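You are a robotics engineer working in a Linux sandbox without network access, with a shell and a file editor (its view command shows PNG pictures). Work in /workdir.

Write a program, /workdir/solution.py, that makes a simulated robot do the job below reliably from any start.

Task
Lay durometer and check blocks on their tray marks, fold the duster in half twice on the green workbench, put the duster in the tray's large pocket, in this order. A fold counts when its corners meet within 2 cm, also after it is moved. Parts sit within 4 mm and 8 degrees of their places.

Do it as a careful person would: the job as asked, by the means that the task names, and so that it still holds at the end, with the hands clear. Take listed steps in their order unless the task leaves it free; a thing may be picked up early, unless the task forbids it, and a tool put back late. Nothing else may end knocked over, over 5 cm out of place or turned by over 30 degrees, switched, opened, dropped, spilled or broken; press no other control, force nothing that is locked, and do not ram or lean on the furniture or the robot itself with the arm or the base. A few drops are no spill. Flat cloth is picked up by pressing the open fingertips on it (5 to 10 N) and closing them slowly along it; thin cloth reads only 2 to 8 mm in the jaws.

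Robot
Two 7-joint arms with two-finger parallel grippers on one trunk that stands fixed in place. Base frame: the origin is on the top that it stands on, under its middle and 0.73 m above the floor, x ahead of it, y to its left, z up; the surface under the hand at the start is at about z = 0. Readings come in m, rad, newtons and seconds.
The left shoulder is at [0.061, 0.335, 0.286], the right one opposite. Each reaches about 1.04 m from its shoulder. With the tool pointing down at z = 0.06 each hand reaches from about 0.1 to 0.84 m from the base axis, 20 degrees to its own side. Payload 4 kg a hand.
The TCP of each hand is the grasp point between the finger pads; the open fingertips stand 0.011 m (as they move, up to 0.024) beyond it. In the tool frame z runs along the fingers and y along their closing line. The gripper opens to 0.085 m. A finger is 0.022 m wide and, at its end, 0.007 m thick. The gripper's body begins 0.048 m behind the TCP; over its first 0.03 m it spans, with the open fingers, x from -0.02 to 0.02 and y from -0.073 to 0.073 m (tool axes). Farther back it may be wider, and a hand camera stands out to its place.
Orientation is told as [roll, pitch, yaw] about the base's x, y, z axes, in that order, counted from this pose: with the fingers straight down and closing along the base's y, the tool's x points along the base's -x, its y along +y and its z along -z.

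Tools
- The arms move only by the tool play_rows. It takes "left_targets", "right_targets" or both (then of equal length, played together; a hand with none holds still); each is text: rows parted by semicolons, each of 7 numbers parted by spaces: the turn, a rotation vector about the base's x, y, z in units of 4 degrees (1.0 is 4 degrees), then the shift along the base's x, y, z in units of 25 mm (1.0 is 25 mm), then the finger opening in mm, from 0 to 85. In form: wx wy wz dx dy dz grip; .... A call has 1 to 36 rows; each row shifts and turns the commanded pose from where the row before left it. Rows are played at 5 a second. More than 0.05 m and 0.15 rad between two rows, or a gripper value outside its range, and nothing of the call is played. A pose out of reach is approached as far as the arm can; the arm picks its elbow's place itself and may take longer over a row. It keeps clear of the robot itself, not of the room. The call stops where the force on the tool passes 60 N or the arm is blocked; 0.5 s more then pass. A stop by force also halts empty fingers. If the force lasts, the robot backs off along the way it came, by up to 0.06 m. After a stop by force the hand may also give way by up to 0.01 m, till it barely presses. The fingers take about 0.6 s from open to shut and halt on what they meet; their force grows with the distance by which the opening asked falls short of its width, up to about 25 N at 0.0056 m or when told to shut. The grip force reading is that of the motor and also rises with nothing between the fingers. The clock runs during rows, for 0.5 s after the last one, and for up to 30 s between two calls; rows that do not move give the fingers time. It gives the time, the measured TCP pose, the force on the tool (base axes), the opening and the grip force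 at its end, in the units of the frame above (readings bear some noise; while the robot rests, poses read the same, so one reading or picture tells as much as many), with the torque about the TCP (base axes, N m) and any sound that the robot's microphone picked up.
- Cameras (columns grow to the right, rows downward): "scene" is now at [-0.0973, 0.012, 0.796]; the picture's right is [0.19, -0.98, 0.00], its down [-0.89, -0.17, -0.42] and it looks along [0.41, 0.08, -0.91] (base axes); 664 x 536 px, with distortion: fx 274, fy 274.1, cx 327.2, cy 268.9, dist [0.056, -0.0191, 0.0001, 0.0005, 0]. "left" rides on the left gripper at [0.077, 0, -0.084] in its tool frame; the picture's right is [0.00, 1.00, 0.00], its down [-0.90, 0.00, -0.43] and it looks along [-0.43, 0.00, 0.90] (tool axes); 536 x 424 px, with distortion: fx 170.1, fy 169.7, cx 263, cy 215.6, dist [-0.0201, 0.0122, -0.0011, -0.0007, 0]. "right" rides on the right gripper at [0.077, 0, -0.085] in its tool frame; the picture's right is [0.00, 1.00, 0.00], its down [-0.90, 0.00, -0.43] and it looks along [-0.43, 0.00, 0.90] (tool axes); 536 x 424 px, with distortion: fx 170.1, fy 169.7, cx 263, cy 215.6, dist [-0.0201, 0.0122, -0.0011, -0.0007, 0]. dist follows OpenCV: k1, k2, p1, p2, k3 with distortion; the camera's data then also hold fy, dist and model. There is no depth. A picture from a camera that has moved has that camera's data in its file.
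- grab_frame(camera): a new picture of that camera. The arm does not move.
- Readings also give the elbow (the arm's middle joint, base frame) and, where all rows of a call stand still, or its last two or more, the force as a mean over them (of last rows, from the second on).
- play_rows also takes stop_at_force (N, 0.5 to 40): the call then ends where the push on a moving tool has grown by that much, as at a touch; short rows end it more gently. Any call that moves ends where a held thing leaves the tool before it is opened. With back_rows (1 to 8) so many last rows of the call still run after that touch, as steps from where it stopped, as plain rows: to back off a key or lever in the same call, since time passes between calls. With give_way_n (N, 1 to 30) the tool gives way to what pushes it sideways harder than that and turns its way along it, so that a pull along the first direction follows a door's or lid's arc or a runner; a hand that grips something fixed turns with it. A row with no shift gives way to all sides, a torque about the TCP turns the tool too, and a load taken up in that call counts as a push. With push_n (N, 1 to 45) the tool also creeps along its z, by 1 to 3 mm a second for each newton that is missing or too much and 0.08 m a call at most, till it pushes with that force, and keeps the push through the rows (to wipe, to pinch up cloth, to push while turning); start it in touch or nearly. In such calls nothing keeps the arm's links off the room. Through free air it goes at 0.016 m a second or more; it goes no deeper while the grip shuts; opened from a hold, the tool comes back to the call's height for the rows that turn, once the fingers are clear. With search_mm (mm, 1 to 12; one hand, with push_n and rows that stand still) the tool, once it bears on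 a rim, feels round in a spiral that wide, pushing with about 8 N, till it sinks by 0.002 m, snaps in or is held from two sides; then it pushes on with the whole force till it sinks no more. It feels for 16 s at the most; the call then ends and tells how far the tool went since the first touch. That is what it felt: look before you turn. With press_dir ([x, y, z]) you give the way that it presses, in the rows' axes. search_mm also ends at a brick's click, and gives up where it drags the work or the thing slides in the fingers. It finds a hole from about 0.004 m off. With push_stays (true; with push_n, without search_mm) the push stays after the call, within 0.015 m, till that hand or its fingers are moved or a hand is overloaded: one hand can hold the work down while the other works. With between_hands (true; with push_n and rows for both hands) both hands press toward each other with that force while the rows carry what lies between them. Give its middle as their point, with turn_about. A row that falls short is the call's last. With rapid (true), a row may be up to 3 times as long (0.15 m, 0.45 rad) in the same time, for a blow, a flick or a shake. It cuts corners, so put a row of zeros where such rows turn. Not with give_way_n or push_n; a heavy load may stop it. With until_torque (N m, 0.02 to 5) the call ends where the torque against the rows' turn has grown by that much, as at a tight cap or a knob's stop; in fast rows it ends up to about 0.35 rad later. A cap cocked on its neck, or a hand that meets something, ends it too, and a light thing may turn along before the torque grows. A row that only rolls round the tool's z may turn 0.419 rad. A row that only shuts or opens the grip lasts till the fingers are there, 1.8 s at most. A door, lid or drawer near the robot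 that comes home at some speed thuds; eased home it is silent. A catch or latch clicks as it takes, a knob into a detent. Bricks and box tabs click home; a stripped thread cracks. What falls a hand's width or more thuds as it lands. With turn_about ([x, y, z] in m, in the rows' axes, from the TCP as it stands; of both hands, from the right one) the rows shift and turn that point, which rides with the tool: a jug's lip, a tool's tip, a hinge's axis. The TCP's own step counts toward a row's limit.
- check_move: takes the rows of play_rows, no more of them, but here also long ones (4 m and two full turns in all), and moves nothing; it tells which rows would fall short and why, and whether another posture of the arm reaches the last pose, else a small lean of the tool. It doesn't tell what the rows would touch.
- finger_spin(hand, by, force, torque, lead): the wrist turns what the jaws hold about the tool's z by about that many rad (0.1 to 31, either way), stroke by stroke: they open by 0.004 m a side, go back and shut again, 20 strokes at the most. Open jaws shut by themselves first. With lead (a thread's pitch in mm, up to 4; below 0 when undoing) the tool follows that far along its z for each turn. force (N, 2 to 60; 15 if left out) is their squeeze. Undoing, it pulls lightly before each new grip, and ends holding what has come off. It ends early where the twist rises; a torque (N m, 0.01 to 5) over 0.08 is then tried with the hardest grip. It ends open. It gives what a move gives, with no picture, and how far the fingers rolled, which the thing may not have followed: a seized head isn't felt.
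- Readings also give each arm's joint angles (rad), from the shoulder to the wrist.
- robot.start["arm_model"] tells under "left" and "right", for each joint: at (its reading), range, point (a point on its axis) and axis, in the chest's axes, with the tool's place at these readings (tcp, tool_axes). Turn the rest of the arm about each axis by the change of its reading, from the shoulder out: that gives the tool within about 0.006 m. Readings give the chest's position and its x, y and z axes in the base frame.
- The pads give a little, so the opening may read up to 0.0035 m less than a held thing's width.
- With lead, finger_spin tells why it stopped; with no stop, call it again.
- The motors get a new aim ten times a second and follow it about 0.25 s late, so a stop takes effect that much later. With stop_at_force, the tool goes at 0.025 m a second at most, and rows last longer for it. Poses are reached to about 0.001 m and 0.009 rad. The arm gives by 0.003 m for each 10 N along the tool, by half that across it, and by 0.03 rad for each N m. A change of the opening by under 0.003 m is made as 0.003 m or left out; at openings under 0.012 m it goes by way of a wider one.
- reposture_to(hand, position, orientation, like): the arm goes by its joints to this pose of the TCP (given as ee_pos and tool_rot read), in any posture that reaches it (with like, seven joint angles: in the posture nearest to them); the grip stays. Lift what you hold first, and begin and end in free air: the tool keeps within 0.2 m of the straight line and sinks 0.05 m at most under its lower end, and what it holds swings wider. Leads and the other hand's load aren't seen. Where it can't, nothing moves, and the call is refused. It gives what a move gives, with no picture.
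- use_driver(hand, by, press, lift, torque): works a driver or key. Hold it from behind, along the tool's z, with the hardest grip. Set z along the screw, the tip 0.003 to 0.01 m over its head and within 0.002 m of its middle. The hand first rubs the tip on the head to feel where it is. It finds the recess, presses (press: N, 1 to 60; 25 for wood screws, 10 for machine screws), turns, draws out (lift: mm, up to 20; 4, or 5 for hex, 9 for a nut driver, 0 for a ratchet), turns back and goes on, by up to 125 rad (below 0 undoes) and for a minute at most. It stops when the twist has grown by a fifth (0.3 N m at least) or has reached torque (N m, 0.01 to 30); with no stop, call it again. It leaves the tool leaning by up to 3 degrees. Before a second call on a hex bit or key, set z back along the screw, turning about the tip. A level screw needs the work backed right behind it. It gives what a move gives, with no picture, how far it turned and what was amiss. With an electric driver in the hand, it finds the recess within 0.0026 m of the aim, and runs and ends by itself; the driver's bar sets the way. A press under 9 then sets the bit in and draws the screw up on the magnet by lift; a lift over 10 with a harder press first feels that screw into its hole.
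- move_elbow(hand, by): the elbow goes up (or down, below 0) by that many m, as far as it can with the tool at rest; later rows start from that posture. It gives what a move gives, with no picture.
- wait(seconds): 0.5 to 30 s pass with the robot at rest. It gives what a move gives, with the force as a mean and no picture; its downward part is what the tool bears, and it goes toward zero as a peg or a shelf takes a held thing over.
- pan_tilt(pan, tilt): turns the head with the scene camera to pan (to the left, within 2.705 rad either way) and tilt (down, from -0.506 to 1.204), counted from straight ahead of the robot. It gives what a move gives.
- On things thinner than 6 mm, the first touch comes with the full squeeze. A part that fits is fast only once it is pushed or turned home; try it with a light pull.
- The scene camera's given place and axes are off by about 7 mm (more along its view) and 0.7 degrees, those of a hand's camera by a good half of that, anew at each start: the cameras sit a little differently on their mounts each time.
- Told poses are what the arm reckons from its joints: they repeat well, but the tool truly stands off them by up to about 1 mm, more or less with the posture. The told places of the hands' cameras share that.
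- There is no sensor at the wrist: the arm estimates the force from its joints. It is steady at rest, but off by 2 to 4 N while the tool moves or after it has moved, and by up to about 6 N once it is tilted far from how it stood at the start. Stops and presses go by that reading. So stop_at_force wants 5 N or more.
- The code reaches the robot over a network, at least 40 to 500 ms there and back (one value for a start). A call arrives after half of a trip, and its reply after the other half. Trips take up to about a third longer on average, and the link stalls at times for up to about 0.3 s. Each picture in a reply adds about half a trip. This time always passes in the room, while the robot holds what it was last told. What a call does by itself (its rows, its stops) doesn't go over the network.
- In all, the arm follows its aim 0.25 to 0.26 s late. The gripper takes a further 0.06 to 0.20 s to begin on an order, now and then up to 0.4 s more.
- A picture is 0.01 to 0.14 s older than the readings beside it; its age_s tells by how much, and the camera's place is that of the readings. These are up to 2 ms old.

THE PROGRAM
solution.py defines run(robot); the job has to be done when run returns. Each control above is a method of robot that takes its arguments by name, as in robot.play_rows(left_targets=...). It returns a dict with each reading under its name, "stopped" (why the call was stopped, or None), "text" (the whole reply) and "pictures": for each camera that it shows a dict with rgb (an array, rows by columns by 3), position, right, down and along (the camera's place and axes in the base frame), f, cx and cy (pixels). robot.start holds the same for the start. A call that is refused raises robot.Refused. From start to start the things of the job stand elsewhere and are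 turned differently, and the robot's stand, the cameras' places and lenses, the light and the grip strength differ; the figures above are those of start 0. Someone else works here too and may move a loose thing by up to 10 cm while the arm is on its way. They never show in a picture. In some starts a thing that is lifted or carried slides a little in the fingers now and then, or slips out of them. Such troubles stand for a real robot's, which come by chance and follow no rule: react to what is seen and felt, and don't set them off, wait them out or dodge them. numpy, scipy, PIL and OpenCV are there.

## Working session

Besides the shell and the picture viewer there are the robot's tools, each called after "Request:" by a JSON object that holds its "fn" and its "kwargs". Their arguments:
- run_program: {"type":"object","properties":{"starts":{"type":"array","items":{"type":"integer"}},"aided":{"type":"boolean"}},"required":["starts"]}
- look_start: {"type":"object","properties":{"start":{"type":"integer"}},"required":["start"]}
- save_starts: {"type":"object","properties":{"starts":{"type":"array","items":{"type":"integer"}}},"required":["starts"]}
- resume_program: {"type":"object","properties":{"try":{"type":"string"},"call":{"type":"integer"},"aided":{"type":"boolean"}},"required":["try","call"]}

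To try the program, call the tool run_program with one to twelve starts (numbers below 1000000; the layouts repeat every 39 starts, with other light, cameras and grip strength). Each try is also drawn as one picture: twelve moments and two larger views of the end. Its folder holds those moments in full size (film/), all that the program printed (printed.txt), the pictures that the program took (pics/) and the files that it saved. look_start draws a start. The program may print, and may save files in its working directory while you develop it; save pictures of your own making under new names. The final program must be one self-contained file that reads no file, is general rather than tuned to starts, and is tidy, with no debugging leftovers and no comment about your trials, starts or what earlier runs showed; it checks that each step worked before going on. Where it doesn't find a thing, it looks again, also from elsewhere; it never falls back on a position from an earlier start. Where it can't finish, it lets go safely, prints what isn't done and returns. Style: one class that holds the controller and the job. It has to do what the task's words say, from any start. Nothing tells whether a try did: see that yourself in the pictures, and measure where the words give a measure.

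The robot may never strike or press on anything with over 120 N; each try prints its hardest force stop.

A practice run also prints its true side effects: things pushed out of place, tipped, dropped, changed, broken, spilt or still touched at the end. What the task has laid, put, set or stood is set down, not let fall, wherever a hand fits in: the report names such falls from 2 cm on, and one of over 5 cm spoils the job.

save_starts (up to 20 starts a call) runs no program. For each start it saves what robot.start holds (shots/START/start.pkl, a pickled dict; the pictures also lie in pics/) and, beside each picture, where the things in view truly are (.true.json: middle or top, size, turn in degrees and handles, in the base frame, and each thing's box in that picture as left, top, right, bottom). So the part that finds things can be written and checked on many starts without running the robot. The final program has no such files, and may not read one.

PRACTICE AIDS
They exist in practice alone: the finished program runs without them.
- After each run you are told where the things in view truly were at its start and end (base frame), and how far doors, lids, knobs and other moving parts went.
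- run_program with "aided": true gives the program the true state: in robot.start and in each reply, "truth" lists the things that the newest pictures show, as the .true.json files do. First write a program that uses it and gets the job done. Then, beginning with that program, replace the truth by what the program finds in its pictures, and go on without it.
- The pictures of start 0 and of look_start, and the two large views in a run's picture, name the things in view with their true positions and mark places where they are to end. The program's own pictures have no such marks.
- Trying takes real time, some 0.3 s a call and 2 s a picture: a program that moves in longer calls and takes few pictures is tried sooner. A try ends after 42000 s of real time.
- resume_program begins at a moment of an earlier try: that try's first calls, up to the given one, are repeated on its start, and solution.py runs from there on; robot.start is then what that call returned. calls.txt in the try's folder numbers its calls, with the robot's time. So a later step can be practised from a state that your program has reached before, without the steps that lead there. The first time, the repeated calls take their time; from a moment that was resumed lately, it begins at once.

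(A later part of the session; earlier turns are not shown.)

```bash
cd /workdir/runs; for s in 13 36 38 7 31 4 23; do echo "== $s"; grep -n -B1 -A1 -e SETB -e SHORT -e '-> None $' -e '-> 0.01[5-9]' -e '-> 0.02' 025_start$s/log.txt | grep -v -e ' lay \[' -e '^--' -e seated | cut -c1-190 | head -14; done
```

```text
== 13
2-19 part [view8 durometer [0.4219, -0.5859] 0.0000] -> P(400.4 -572.2 a-16.8 z0) err [6.4 0.8] yaw 5.2 z 0.012 tilt 0
3:21 part [view9 durometer [0.4004, -0.5722] 0.0000] -> None 
4-41 part [view21 durometer [0.4219, -0.5853] 0.0000] -> P(399.5 -570.2 a-18.5 z0) err [5.5 2.8] yaw 3.5 z 0.012 tilt 0
5:43 part [view22 durometer [0.3995, -0.5702] 0.0000] -> None 
6-64 part [view34 durometer [0.422, -0.5851] 0.0000] -> P(399.6 -570.3 a-18.1 z0) err [5.6 2.7] yaw 3.9 z 0.012 tilt 0
13-105 mark [view38 durometer [0.4181, 0.0899]] -> P(418.1 90.2 a88.6 z11) held rel [-12.    0.5] z -0.0150 yaw -0.0 tilt 0
14:109 lower [H(l d 0.00 0.0) [0.4181, 0.0902] 0.0110 1.5471] -> 0.0184 touch
15-115 lower [H(l d 0.00 0.0) [0.43, -0.09] 0.0000 1.5358] -> 0.0002 
23-137 part [view43 yellow [0.2411, -0.6033] 0.0000] -> P(235.5 -596.8 a135.4 z0) err [-2.5  1.2] yaw -0.6 z 0.01 tilt 0
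35-193 part [view54 red [0.2521, -0.4193] 0.0000] -> P(252.3 -417.5 a124.1 z0) err [0.3 0.5] yaw 0.1 z 0.01 tilt 0
46:234 part [view60 blue [0.4408, -0.4382] 0.0000] -> None 
47-256 part [view72 blue [0.4411, -0.4377] 0.0000] -> P(440.9 -437.1 a-33.8 z0) err [ 0.9 -0.1] yaw 0.2 z 0.01 tilt 0
58-done 295.6 778.5648183822632
== 36
1-15 calibrate [left [0.4698, 0.162] 0.0110] -> None [-0.0035 -0.0014  0.0024  0.0003  0.0028  0.0042]
2:18 part [view8 durometer [0.4565, -0.6289] 0.0000] -> None 
3-38 part [view20 durometer [0.4568, -0.6287] 0.0000] -> P(433.2 -646.1 a-2.9 z0) err [-6.8  2.9] yaw 1.1 z 0.012 tilt 0
15-89 part [view28 yellow [0.1766, -0.4765] 0.0000] -> P(190.9 -482.5 a-151.3 z0) err [ 5.9 -6.5] yaw -0.3 z 0.01 tilt 0
31-162 part [view41 red [0.4613, -0.4066] 0.0000] -> P(471.0 -423.0 a-166.4 z0) err [ 1. -0.] yaw -0.4 z 0.01 tilt 0
37-192 mark [view44 red [0.4665, 0.1531]] -> P(466.6 153.0 a90.0 z11) held rel [-0.4 -0.2] z -0.0263 yaw -0.2 tilt 2
38:196 lower [H(l r 0.00 0.0) [0.4666, 0.153] 0.0110 1.5701] -> 0.0152 touch
39-201 lower [H(l r 0.00 0.0) [0.46, 0.27] 0.0000 1.5301] -> 0.0042 touch
47-221 part [view49 blue [0.3862, -0.4519] 0.0000] -> P(394.6 -469.7 a-53.1 z0) err [0.6 0.3] yaw -0.1 z 0.01 tilt 0
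58-done 260.2 712.2856516838074
== 38
4-28 pick [durometer P(185.0 -373.3 a-168.4 z0) 0] -> [H(r d -0.52 0.0) False] w 0.026
5:  SHORT t 31.6 None ['right hand out of reach, approached as far as the arm can: row 9 (row 9: joint 1 at its end (1 is at the shoulder); short by 0.021 m and 0.017 rad)']
6-    right miss [-0.024 -0.23  -0.001  0.5   -0.234 -0.1  ] aim [ 0.218  0.06   0.073  3.28  -0.072  0.515] [3.06, -1.36, 1.6, 2.176, 0.902, 1.508, -1.389]
7:  SHORT t 32.8 None ['right hand out of reach, approached as far as the arm can: row 2 (row 2: joint 1 at its end (1 is at the shoulder); short by 0.024 m and 0.0 rad)']
8-    right miss [-0.024 -0.229  0.     0.491 -0.232 -0.099] aim [ 0.218  0.06   0.073  3.28  -0.072  0.515] [3.06, -1.279, 1.674, 2.173, 0.869, 1.429, -1.319]
21-90 part [view18 yellow [0.4176, -0.4069] 0.0000] -> P(429.2 -418.7 a-55.9 z0) err [0.2 0.3] yaw 0.1 z 0.01 tilt 0
24-111 pick [yellow P(429.2 -418.7 a-55.9 z0) 0] -> [H(r y 0.00 0.0) False] w 0.0288
25:  SHORT t 114.8 None ['right hand out of reach, approached as far as the arm can: row 15 (row 15: joint 1 at its end (1 is at the shoulder); short by 0.008 m and 0.017 rad)']
26-    right miss [ 0.03  -0.051 -0.    -0.144  0.008 -0.001] aim [ 0.221 -0.06   0.07   6.338 -0.     0.   ] [3.058, -1.112, 1.597, 2.368, 1.26, 1.223, 0.827]
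27:  SHORT t 115.9 None ['right hand out of reach, approached as far as the arm can: row 2 (row 2: joint 1 at its end (1 is at the shoulder); short by 0.016 m and 0.052 rad)']
28-    right miss [ 0.033 -0.051  0.001 -0.155  0.     0.   ] aim [ 0.221 -0.06   0.07   6.338 -0.     0.   ] [3.058, -1.108, 1.6, 2.356, 1.251, 1.23, 0.831]
37-148 part [view31 red [0.3445, -0.2356] 0.0000] -> P(354.5 -244.4 a-150.8 z0) err [-0.5  0.6] yaw -0.8 z 0.01 tilt 0
45-175 part [view36 blue [0.4092, -0.2849] 0.0000] -> P(419.8 -295.3 a166.7 z0) err [-0.2 -0.3] yaw -0.3 z 0.01 tilt 0
46-177 part [view37 blue [0.4198, -0.2953] 0.0000] -> P(419.8 -295.6 a166.7 z0) err [-0.2 -0.6] yaw -0.3 z 0.01 tilt 0
== 7
3-24 part [view11 durometer [0.4224, -0.3753] 0.0000] -> P(421.9 -376.3 a-93.0 z0) err [-0.1  1.7] yaw -0.0 z 0.012 tilt 0
4:29 pick [durometer P(422.4 -375.3 a-93.0 z0) 0] SETBACK it is not in the fingers
5-32 part [view13 durometer [0.3497, -0.3831] 0.0000] -> P(348.6 -368.3 a-92.0 z0) err [-0.4  2.7] yaw 0.0 z 0.012 tilt 0
7-39 pick [durometer P(348.6 -368.3 a-92.0 z0) 0] -> [H(r d 0.00 0.0) False] w 0.0259
8:  SHORT t 42.2 stopped in row 13 (right hand): the held thing left the tool; the commanded pose is now the measured one []
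9-    right miss [ 0.038 -0.051  0.     0.284 -0.006  0.002] aim [ 0.209 -0.09   0.07   3.187  0.    -0.   ] [0.778, 0.393, -0.012, 2.405, 0.023, 0.351, -0.48]
12-56 pick [durometer P(293.3 -187.1 a-148.7 z0) 0] -> [H(l d 0.00 0.0) True] w 0.0259
13:  SHORT t 62.2 stopped in row 29 (left hand): the held thing left the tool; the commanded pose is now the measured one []
14-    left miss [-0.008 -0.008  0.007  0.031 -0.     0.003] aim [ 0.517  0.368  0.068  1.573 -0.    -0.   ] [-0.058, 0.632, 0.016, 1.81, -0.012, 0.703, 1.618]
15:67 part [view19 durometer [0.4913, 0.4961] 0.0000] -> None 
16-69 part [view20 durometer [0.4474, 0.3359] 0.0080] -> P(432.8 311.4 a82.2 z8) err [-0.2  0.4] yaw 1.2 z 0.02 tilt 0
25-91 part [view26 yellow [0.5281, -0.1927] 0.0000] -> P(535.7 -199.4 a164.5 z0) err [ 1.7 -1.4] yaw 0.5 z 0.01 tilt 0
28-112 pick [yellow P(535.7 -199.4 a164.5 z0) 0] -> [H(r y 0.00 -1.6) False] w 0.0288
29:  SHORT t 113.9 stopped in row 4 (right hand): the held thing left the tool; the commanded pose is now the measured one []
== 31
11-60 part [view14 yellow [0.4475, -0.0294] 0.0000] -> P(453.0 -44.7 a39.5 z0) err [0.  0.3] yaw 0.5 z 0.01 tilt 0
20-108 part [view24 red [0.3921, -0.3502] 0.0000] -> P(393.3 -371.9 a-82.4 z0) err [-0.7  0.1] yaw -0.4 z 0.01 tilt 0
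25-139 pick [red P(490.0 -30.0 a206.8 z0) 0] -> [H(l r 0.00 0.0) True] w 0.0284
26:  SHORT t 142.3 stopped in row 12 (left hand): the held thing left the tool; the commanded pose is now the measured one []
27-    left miss [ 1.900e-02 -3.070e-01  1.000e-03  1.037e+00 -4.000e-03  0.000e+00] aim [ 0.468  0.532  0.075  1.57  -0.     0.   ] [0.473, 0.628, 0.347, 1.857, -0.319, 0.709, 0.592]
36-174 part [view33 blue [0.3806, -0.0852] 0.0000] -> P(390.0 -102.8 a-101.9 z0) err [-0.   0.2] yaw 0.1 z 0.01 tilt 0
44-done 201.0 547.8649835586548
== 4
14-84 part [view15 yellow [0.3106, -0.3728] 0.0000] -> P(303.0 -372.6 a-178.6 z0) err [3.  3.4] yaw -0.6 z 0.01 tilt 0
21-138 mark [view23 yellow [0.4163, 0.265]] -> P(415.7 265.0 a89.8 z11) held rel [-2.  -1.6] z -0.0225 yaw 1.0 tilt 1
22:144 lower [H(l y 0.00 0.0) [0.4157, 0.265] 0.0110 1.5677] -> 0.0190 touch
23-150 lower [H(l y 0.00 0.0) [0.43, 0.06] 0.0000 1.5511] -> -0.0002 
31-176 part [view28 red [0.403, -0.4608] 0.0000] -> P(397.1 -466.7 a-97.2 z0) err [1.1 0.3] yaw 0.8 z 0.01 tilt 0
42-227 part [view34 blue [0.1793, -0.3514] 0.0000] -> P(167.8 -356.8 a100.0 z0) err [0.8 0.2] yaw 0.0 z 0.01 tilt 0
43:  SHORT t 231.7 None ["right hand out of reach, approached as far as the arm can: row 15 (row 15: the arm would meet the robot's body; short by 0.009 m and 0.087 rad)"]
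44-    right miss [ 0.005  0.005  0.005 -0.087 -0.009 -0.023] aim [ 0.134 -0.379  0.085  3.316  0.12   0.588] [-0.66, 0.538, -0.463, 2.452, 0.311, 0.813, -0.012]
55-done 278.3 754.0359406471252
== 23
13-69 part [view14 yellow [0.2883, -0.223] 0.0000] -> P(294.5 -228.0 a-10.4 z0) err [3.5 1. ] yaw 0.6 z 0.01 tilt 0
21-97 part [view19 red [0.3297, -0.2962] 0.0000] -> P(336.7 -306.9 a101.3 z0) err [ 3.7 -3.9] yaw -0.7 z 0.01 tilt 0
27-128 mark [view22 red [0.467, 0.3541]] -> P(467.4 353.8 a89.7 z11) held rel [-0.1 -0.3] z -0.0223 yaw -0.7 tilt 1
28:132 lower [H(l r 0.00 0.0) [0.4674, 0.3538] 0.0110 1.5661] -> 0.0184 touch
29-137 lower [H(l r 0.00 0.0) [0.46, 0.12] 0.0000 1.5974] -> -0.0002 
37-160 part [view27 blue [0.2618, -0.3714] 0.0000] -> P(268.6 -384.1 a-73.6 z0) err [ 3.6 -4.1] yaw 0.4 z 0.01 tilt 0
48-done 206.6 549.8979771137238
```

```bash
cd /workdir && ls src dev && wc -l src/* && cat src/a_head.py
```

```text
dev:
base.py
cl.py
ds.py
e1.py
e10.py
e11.py
e12.py
e2.py
e3.py
e4.py
e5.py
e6.py
e7.py
e8.py
e9.py
enh.py
fing.py
geo.py
hooks.py
jaw.py
lib.py
lv.py
mk.sh
mont.py
p1.py
t.py
t_lab.py
t_over.py
view.py
x1.py
x2.py
zoom.py

src:
a_head.py
c_motion.py
d_vision.py
e_parts.py
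  190 src/a_head.py
  144 src/c_motion.py
  252 src/d_vision.py
  288 src/e_parts.py
  874 total
import math
from collections import namedtuple

import cv2
import numpy as np
from scipy.optimize import least_squares
from scipy.spatial.transform import Rotation

PI = math.pi
HANDS = ("left", "right")
DOWN = np.diag([-1.0, 1.0, -1.0])
UP = np.array([0.0, 0.0, 1.0])
LEVEL = np.zeros(2)

# The robot
SHOULDER = {"left": np.array([0.061, 0.335, 0.286]), "right": np.array([0.061, -0.335, 0.286])}
POSTS = np.array([[0.0, 0.0], [0.061, 0.335], [0.061, -0.335]])
UPPER_ARM, FOREARM, TOOL = 0.421, 0.314, 0.31
FINGER = 0.007
CAMERA_OFFSET = 0.077
CRUISE, CARRY = 0.11, 0.042
PARKING = {"left": np.array([0.42, 0.44, 0.22]), "right": np.array([0.33, -0.60, 0.22])}

# The parts. Their own x runs along the label or from the dial to the foot; the jaws close across it.
Shape = namedtuple("Shape", "height width grip_along grip_height radius")
BLOCK = Shape(0.020, 0.030, 0.0, 0.0095, 0.022)
SHAPES = {"durometer": Shape(0.024, 0.026, 0.011, 0.004, 0.057), "yellow": BLOCK, "red": BLOCK, "blue": BLOCK}
BLOCKS = ("yellow", "red", "blue")
DIAL_RADIUS, DIAL_OFFSET = 0.023, 0.0265

# The tray. Its x runs along the row of marks and its y from the marks to the pocket.
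TRAY_HALF = np.array([0.125, 0.155])
POCKET_FLOOR, RECESS_FLOOR = 0.008, 0.011
MARKS = {"durometer": (-0.055, -0.107), "yellow": (0.020, -0.107), "red": (0.0585, -0.107), "blue": (0.097, -0.107)}
POCKET, POCKET_HALF = np.array([0.0, 0.043]), np.array([0.117, 0.104])

# Ranges of hue, saturation and value in pictures balanced so that the bench has BENCH_RGB.
BENCH_RGB = np.array([0.53, 0.59, 0.43])
COLOURS = {
    "green": ((62, 115), (0.13, 0.50), (0.20, 2.0)),
    "orange": ((17, 37), (0.62, 1.0), (0.12, 2.0)),
    "yellow": ((40, 60), (0.55, 1.0), (0.22, 2.0)),
    "red": ((-15, 18), (0.50, 1.0), (0.12, 2.0)),
    "blue": ((190, 240), (0.25, 1.0), (0.10, 2.0)),
    "teal": ((124, 190), (0.15, 1.0), (0.10, 0.6)),
    "neck": ((105, 195), (0.13, 1.0), (0.10, 0.8)),
    "white": ((-60, 300), (0.0, 0.33), (0.55, 2.0)),
    "dark": ((-60, 300), (0.0, 1.0), (0.0, 0.40)),
}

View = namedtuple("View", "rgb place axes lens")
Plan = namedtuple("Plan", "grid rgb hsv seen step")
Place = namedtuple("Place", "point angle base")
Grasp = namedtuple("Grasp", "hand yaw pitch final")
Hold = namedtuple("Hold", "hand name pitch offset turn")


def wrap(angle, period=2 * PI):
    return (angle + period / 2) % period - period / 2


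def unit(vector):
    vector = np.asarray(vector, float)
    return vector / max(np.linalg.norm(vector), 1e-9)


def distance(a, b):
    return np.linalg.norm(np.asarray(a)[..., :2] - np.asarray(b)[..., :2], axis=-1)


def heading(vector):
    return math.atan2(vector[1], vector[0])


def towards(angle):
    return np.array([math.cos(angle), math.sin(angle)])


def normal(vector):
    return np.array([-vector[1], vector[0]])


def frame(angle):
    """Rows: the two level axes of something that is turned by this angle."""
    return np.array([towards(angle), normal(towards(angle))])


def at(point, z):
    return np.array([point[0], point[1], z])


def outside(points, corners):
    """About how far the points lie outside the convex hull of the corners; below 0 inside."""
    corners = np.asarray(corners)
    hull = corners[cv2.convexHull(corners.astype(np.float32), returnPoints=False)[:, 0]]
    sides = np.roll(hull, -1, axis=0) - hull
    normals = np.stack([sides[:, 1], -sides[:, 0]], 1) / np.maximum(np.linalg.norm(sides, axis=1), 1e-9)[:, None]
    return (np.asarray(points)[..., :2] @ normals.T - (hull * normals).sum(1)).max(-1)


def rectangle(centre, half, angle):
    return centre + (np.array([[1, 1], [-1, 1], [-1, -1], [1, -1]]) * half) @ frame(angle)


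def tip_depth(opening):
    """How far the fingertips stand beyond the TCP at this opening (mm)."""
    return 0.024 - 0.013 * (opening / 85.0) ** 2.3


def attitude(yaw, tilt):
    """Tool axes for a turn about the vertical followed by a lean (a level rotation vector)."""
    return (Rotation.from_rotvec([tilt[0], tilt[1], 0]) * Rotation.from_rotvec([0, 0, yaw])).as_matrix() @ DOWN


def way(position=None, yaw=None, grip=None, tilt=None):
    """A waypoint. What is left out stays as it is; the lean is then the least that reaches."""
    return position, yaw, grip, tilt


def project(view, points):
    """The pixels at which points of the base frame appear."""
    local = (points - view.place) @ view.axes.T
    depth = np.maximum(local[..., 2], 1e-3)
    x, y = np.clip(local[..., 0] / depth, -2.5, 2.5), np.clip(local[..., 1] / depth, -2.5, 2.5)
    fx, fy, cx, cy, k1, k2, p1, p2, k3 = view.lens
    r2 = x * x + y * y
    radial = 1 + r2 * (k1 + r2 * (k2 + r2 * k3))
    pixels = np.stack([fx * (x * radial + 2 * p1 * x * y + p2 * (r2 + 2 * x * x)) + cx,
                       fy * (y * radial + 2 * p2 * x * y + p1 * (r2 + 2 * y * y)) + cy], -1)
    return np.where((r2 < 3.6)[..., None], pixels, -1.0)


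def along_ray(view, points, z_from, z_to):
    """Where the lines of sight through points at one height pass another height."""
    return view.place[:2] + (points - view.place[:2]) * (view.place[2] - z_to) / (view.place[2] - z_from)


def plan_view(view, centre, half, z, step):
    """The picture redrawn as a map of the level plane at height z."""
    half = np.broadcast_to(half, 2)
    xs, ys = (centre[k] + np.arange(-half[k], half[k], step) for k in (0, 1))
    grid = np.stack(np.meshgrid(xs, ys, indexing="ij"), -1)
    pixels = project(view, np.dstack([grid, np.full(grid.shape[:2], z)])).astype(np.float32)
    rgb = cv2.remap(view.rgb, pixels, None, cv2.INTER_LINEAR)
    hsv = cv2.cvtColor(rgb, cv2.COLOR_RGB2HSV)
    hsv[..., 0] = (hsv[..., 0] + 60) % 360 - 60
    seen = ((pixels > 1) & (pixels < np.array(view.rgb.shape[1::-1]) - 2)).all(-1)
    return Plan(grid, rgb, hsv, seen, step)


def coloured(plan, *colours):
    mask = np.zeros_like(plan.seen)
    for colour in colours:
        low, high = np.array(COLOURS[colour]).T
        mask |= ((plan.hsv >= low) & (plan.hsv <= high)).all(-1)
    return mask & plan.seen


def grown(plan, mask, by):
    """The mask widened by a length, or narrowed if that is below 0."""
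    size = 2 * max(1, round(abs(by) / plan.step)) + 1
    kernel = cv2.getStructuringElement(cv2.MORPH_ELLIPSE, (size, size))
    return (cv2.dilate if by > 0 else cv2.erode)(mask.astype(np.uint8), kernel) > 0


def patches(plan, mask, least, most=np.inf):
    """The connected patches of a mask whose area lies between the limits, holes filled, largest first."""
    contours = cv2.findContours(mask.astype(np.uint8), cv2.RETR_EXTERNAL, cv2.CHAIN_APPROX_NONE)[0]
    areas = [(cv2.contourArea(contour) + len(contour) / 2) * plan.step ** 2 for contour in contours]
    return [cv2.drawContours(np.zeros(mask.shape, np.uint8), contours, int(k), 1, -1) > 0
            for k in np.argsort(areas)[::-1] if least <= areas[k] <= most]


def rim(plan, patch):
    return patch & ~grown(plan, patch, -plan.step)


def share_around(plan, patch, mask, near=0.003, far=0.010):
    """Which share of the patch's surroundings the mask covers."""
    return mask[grown(plan, patch, far) & ~grown(plan, patch, near)].mean()


def main_axis(points, weights=None):
    return np.linalg.eigh(np.cov(points.T, aweights=weights))[1][:, 1]


class Setback(Exception):
    """A step did not work out as it should."""
```

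```bash
cd /workdir && cat src/c_motion.py && cat dev/hooks.py dev/mk.sh dev/p1.py
```

```text
class Job:
    def __init__(self, robot):
        self.robot = robot
        self.state = dict(robot.start)
        self.grip = {hand: min(85.0, 1000 * robot.start[hand + "_width"]) for hand in HANDS}
        self.aim = {}
        self.mounts = {camera: np.zeros(6) for camera in robot.start["pictures"]}
        self.gains = {camera: self.balance(camera, picture) for camera, picture in robot.start["pictures"].items()}
        self.calibrated = set()
        self.bench = self.tray = self.heap = self.sight = self.hold = None
        self.places = {}

    # ------------------------------------------------------------------ arms

    def position(self, hand):
        return np.array(self.state[hand + "_ee_pos"])

    def width(self, hand):
        return self.state[hand + "_width"]

    def azimuth(self, hand, point):
        return heading(np.asarray(point)[:2] - SHOULDER[hand][:2])

    def radius(self, hand, point):
        return distance(point, SHOULDER[hand])

    def pose(self, hand):
        """Position, yaw and lean. The yaw is unwrapped so that it follows the last joint."""
        turn = Rotation.from_euler("xyz", self.state[hand + "_tool_rot"]).as_matrix()
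        tilt = unit(np.cross(UP, turn[:, 2])) * math.acos(min(1.0, turn[2, 2]))
        yaw = heading((Rotation.from_rotvec(-tilt).as_matrix() @ turn)[:, 0])
        position = self.position(hand)
        azimuth = self.azimuth(hand, position)
        forearm = heading(position + TOOL * turn[:, 2] - self.state[hand + "_elbow"])
        roll = self.state[hand + "_joint angles"][6]
        guess = PI + azimuth + wrap(forearm - azimuth) + (-roll if hand == "left" else roll)
        return np.array([*position, guess + wrap(yaw - guess), tilt[0], tilt[1]])

    def easy_yaw(self, hand, point):
        """The yaw at which the last joint is in the middle of its range."""
        return self.azimuth(hand, point) + PI + (-0.35 if hand == "left" else 0.35)

    def yaw_for(self, hand, point, yaw, period=PI):
        """Of the equivalent yaws, one well within the wrist's range and near the present one."""
        easy, now = self.easy_yaw(hand, point), self.pose(hand)[3]
        choices = [yaw + k * period for k in range(-8, 9)]
        return min(choices, key=lambda y: abs(y - now) + 20 * max(0.0, abs(y - easy) - 2.15))

    def strain(self, hand, position, tilt):
        """How far the wrist is outside the range that the arm reaches with ease, 0 inside."""
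        along = attitude(0.0, tilt)[:, 2]
        wrist = np.asarray(position) - TOOL * along - SHOULDER[hand]
        level, span = math.hypot(wrist[0], wrist[1]), np.linalg.norm(wrist)
        bend = (span ** 2 + FOREARM ** 2 - UPPER_ARM ** 2) / (2 * span * FOREARM)
        slope = math.atan2(wrist[2], level) - math.acos(np.clip(bend, -1, 1))
        forearm = at(unit(wrist[:2]) * math.cos(slope), math.sin(slope))
        kink = math.acos(np.clip(forearm @ along, -1, 1))
        return max(0.0, 0.262 - span, span - 0.70, 0.2 * (kink - 1.85))

    def lean(self, hand, position, axis=None):
        """The least lean about the given level axis (else away from the shoulder) that reaches."""
        if axis is None:
            axis = -normal(towards(self.azimuth(hand, position)))
        tilts = [sign * angle * axis for angle in np.arange(0, 1.0, 0.02) for sign in (1, -1)]
        strains = []
        for tilt in tilts:
            strains.append(self.strain(hand, position[:3], tilt))
            if strains[-1] == 0:
                break
        return tilts[int(np.argmin(strains))]

    def move(self, paths, step=0.045, turn=0.135, hold=0, pressing=False, **options):
        """Takes the hands through their waypoints together. True if they came to the last ones.

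        A hand that presses on something lags its aim, so its rows count from that aim.
        """
        paths = {hand: path if isinstance(path, list) else [path] for hand, path in paths.items()}
        aim = {hand: self.aim[hand] if pressing else self.pose(hand) for hand in paths}
        rows = {hand: [] for hand in paths}
        for k in range(max(len(path) for path in paths.values())):
            goals, count = {}, 1
            for hand, path in paths.items():
                goal = aim[hand].copy()
                if k < len(path):
                    position, yaw, grip, tilt = path[k]
                    goal[:3] = goal[:3] if position is None else position
                    goal[3] = goal[3] if yaw is None else yaw
                    if tilt is not None or position is not None:
                        goal[4:] = self.lean(hand, goal) if tilt is None else tilt
                    self.grip[hand] = self.grip[hand] if grip is None else grip
                goals[hand], change = goal, goal - aim[hand]
                length = step[k] if isinstance(step, list) else step
                count = max(count, math.ceil(np.linalg.norm(change[:3]) / length),
                            math.ceil(np.linalg.norm(change[3:]) / turn))
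            for hand, goal in goals.items():
                poses = np.linspace(aim[hand], goal, count + 1)
                for a, b in zip(poses, poses[1:]):
                    spin = Rotation.from_matrix(attitude(b[3], b[4:]) @ attitude(a[3], a[4:]).T).as_rotvec()
                    rows[hand].append([*np.degrees(spin) / 4, *(b[:3] - a[:3]) / 0.025, self.grip[hand]])
                aim[hand] = goal
        for hand in rows:
            rows[hand] += [[0] * 6 + [self.grip[hand]]] * hold
        self.aim.update(aim)
        return self.play(rows, **options) and all(self.arrived(hand) for hand in paths)

    def play(self, rows, **options):
        for first in range(0, len(next(iter(rows.values()))), 36):
            targets = {hand + "_targets": ";".join(" ".join("%.4f" % v for v in row) for row in part[first:first + 36])
                       for hand, part in rows.items()}
            self.state.update(self.robot.play_rows(**targets, **options))
            if self.state["stopped"]:
                return False
        return True

    def arrived(self, hand):
        miss = self.pose(hand) - self.aim[hand]
        return np.linalg.norm(miss[:3]) < 0.008 and np.abs(miss[3:]).max() < 0.06


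    def line(self, hand, start, goal, yaw_from, yaw_to):
        """Positions and yaws along a straight line, on which the last joint turns evenly."""
        points = np.linspace(start, goal, math.ceil(distance(start, goal) / 0.09) + 2)[:, :3]
        twists = np.linspace(yaw_from - self.easy_yaw(hand, start), yaw_to - self.easy_yaw(hand, goal), len(points))
        return [(point, self.easy_yaw(hand, point) + twist) for point, twist in zip(points, twists)][1:]

    def travel(self, goals):
        """Takes empty hands to their waypoints, above everything that lies on the bench."""
        paths = {}
        for hand, (position, yaw, grip, tilt) in goals.items():
            now = self.pose(hand)
            floor = CRUISE if distance(now, position) > 0.12 else min(CRUISE, position[2])
            start, end = at(now, max(now[2], floor)), at(position, max(position[2], floor))
            stations = self.line(hand, start, end, now[3], now[3] if yaw is None else yaw)[:-1]
            paths[hand] = [way(start, tilt=now[4:])] * int(start[2] > now[2] + 0.035)
            paths[hand] += [way(point, turn, grip) for point, turn in stations] + [way(position, yaw, grip, tilt)]
        return not paths or self.move(paths, step=0.049, turn=0.145, hold=1)

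    def twist(self, hand):
        return self.pose(hand)[3] - self.easy_yaw(hand, self.position(hand))

    def parking(self, *hands):
        """Waypoints out of the way, for those of the hands that are not there yet."""
        return {hand: way(PARKING[hand], self.easy_yaw(hand, PARKING[hand]) + np.clip(self.twist(hand), -1.5, 1.5))
                for hand in hands if np.linalg.norm(self.position(hand) - PARKING[hand]) > 0.02}


# ---- dev hooks
import pickle, time
_LOG = open('log.txt', 'w'); _T0 = time.time(); _N = [0]
def log(*a): print(*a, file=_LOG, flush=True)
def mm(a): return '(' + ' '.join('%d' % round(1000 * v) for v in a) + ')'
def truth(j, name): return [t for t in j.state.get('truth', []) if t['name'] == name]
def snap(j, cam, tag='', quiet=False):
    r = j.robot.grab_frame(camera=cam); j.state.update(r)
    pickle.dump(dict(j.state), open('snap_%03d_%s_%s.pkl' % (_N[0], cam, tag), 'wb')); _N[0] += 1
    d = truth(j, 'duster')
    if d:
        if not quiet: log('snap', _N[0] - 1, tag, ' '.join(mm(c) for c in d[0]['own_corners']), d[0]['lies_open'])
        return np.array(d[0]['own_corners'])
def show(j, tag, h): log(tag, 't', j.state['t'], h, mm(j.position(h)), 'F', j.state[h + '_contact_force'], 'w', j.width(h), j.state[h + '_grasp_force'])
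_move = Job.move
def move(j, paths, **kw):
    ok = _move(j, paths, **kw)
    if not ok and 'stop_at_force' not in kw:
        log('  SHORT t', j.state['t'], j.state['stopped'], [l for l in j.state['text'].split('\n') if 'short' in l or 'reach' in l][:2])
        for h in paths: log('   ', h, 'miss', (j.pose(h) - j.aim[h]).round(3), 'aim', j.aim[h].round(3), j.state[h + '_joint angles'])
    return ok
Job.move = move
#!/bin/bash
# mk.sh exp "extra line"
cd /workdir; (cat src/[a-y]_*.py dev/hooks.py dev/$1.py; echo "$2") > solution.py
import traceback, functools
def near_truth(j, name, point):
    T = [t for t in j.state.get('truth', []) if t['name'] == ('dial durometer' if name == 'durometer' else 'check block')]
    return min(T, key=lambda t: distance(t['centre'], point)) if T else None
_look = Job.look
def look(j, camera):
    r = j.robot.grab_frame(camera=camera); j.state['truth'] = r.get('truth', []); _N[0] += 1
    v = j.view(camera, r['pictures'][camera], j.gains[camera])
    pickle.dump(dict(picture=r['pictures'][camera], camera=camera, gain=j.gains[camera], mount=j.mounts[camera].copy(), truth=r.get('truth', []), state={k: v for k, v in j.state.items() if k not in ('pictures', 'arm_model')}), open('look_%03d.pkl' % _N[0], 'wb'))
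    return v
Job.look = look
def fmt(x):
    if isinstance(x, Place): return 'P(%.1f %.1f a%.1f z%.0f)' % (1000 * x.point[0], 1000 * x.point[1], math.degrees(x.angle), 1000 * x.base)
    if isinstance(x, Hold): return 'H(%s %s %.2f %.1f)' % (x.hand[0], x.name[0], x.pitch, x.turn)
    if isinstance(x, View): return 'view%d' % _N[0]
    if isinstance(x, np.ndarray): return str(x.round(4).tolist())
    if isinstance(x, (float, np.floating)): return '%.4f' % x
    if isinstance(x, (tuple, list)): return '[' + ' '.join(fmt(y) for y in x) + ']'
    return str(x)
def trace(name, after=None):
    f = getattr(Job, name)
    @functools.wraps(f)
    def g(j, *a, **k):
        try: r = f(j, *a, **k)
        except Setback as e: log('%.0f' % j.state['t'], name, fmt(a), 'SETBACK', e); raise
        log('%.0f' % j.state['t'], name, fmt(a), '->', fmt(r), after(j, a, r) if after else '')
        return r
    setattr(Job, name, g)
def cmp_truth(j, a, r):
    t = r and near_truth(j, a[1], r.point)
    return 'err %s yaw %.1f z %s tilt %s' % ((1000 * (r.point - t['centre'][:2])).round(1), math.degrees(wrap(r.angle - math.radians(t['yaw']))), t['centre'][2], t['tilt']) if t else ''
def held(j, a, r):
    t = near_truth(j, a[1], j.position('left')); p = j.pose('left')
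    return 'held rel %s z %.4f yaw %.1f tilt %s' % ((1000 * frame(p[3]) @ (t['centre'][:2] - p[:2])).round(1), t['centre'][2] - p[2], t['yaw'] - math.degrees(wrap(p[3])), t['tilt']) if t else ''
trace('part', cmp_truth); trace('mark', held); trace('calibrate', lambda j, a, r: str(j.mounts[a[0]].round(4)))
trace('pick', lambda j, a, r: 'w %s' % j.width(r[0].hand)); trace('lower', lambda j, a, r: 'touch' if j.state['stopped'] else ''); trace('seated'); trace('lay');
def run(robot):
    j = Job(robot)
    try:
        j.survey(); j.lay_parts()
        j.travel(j.parking(*HANDS)); j.look('scene')
    except Exception: log(traceback.format_exc()); print(traceback.format_exc()[-300:])
    log('done', j.state['t'], time.time() - _T0)
```

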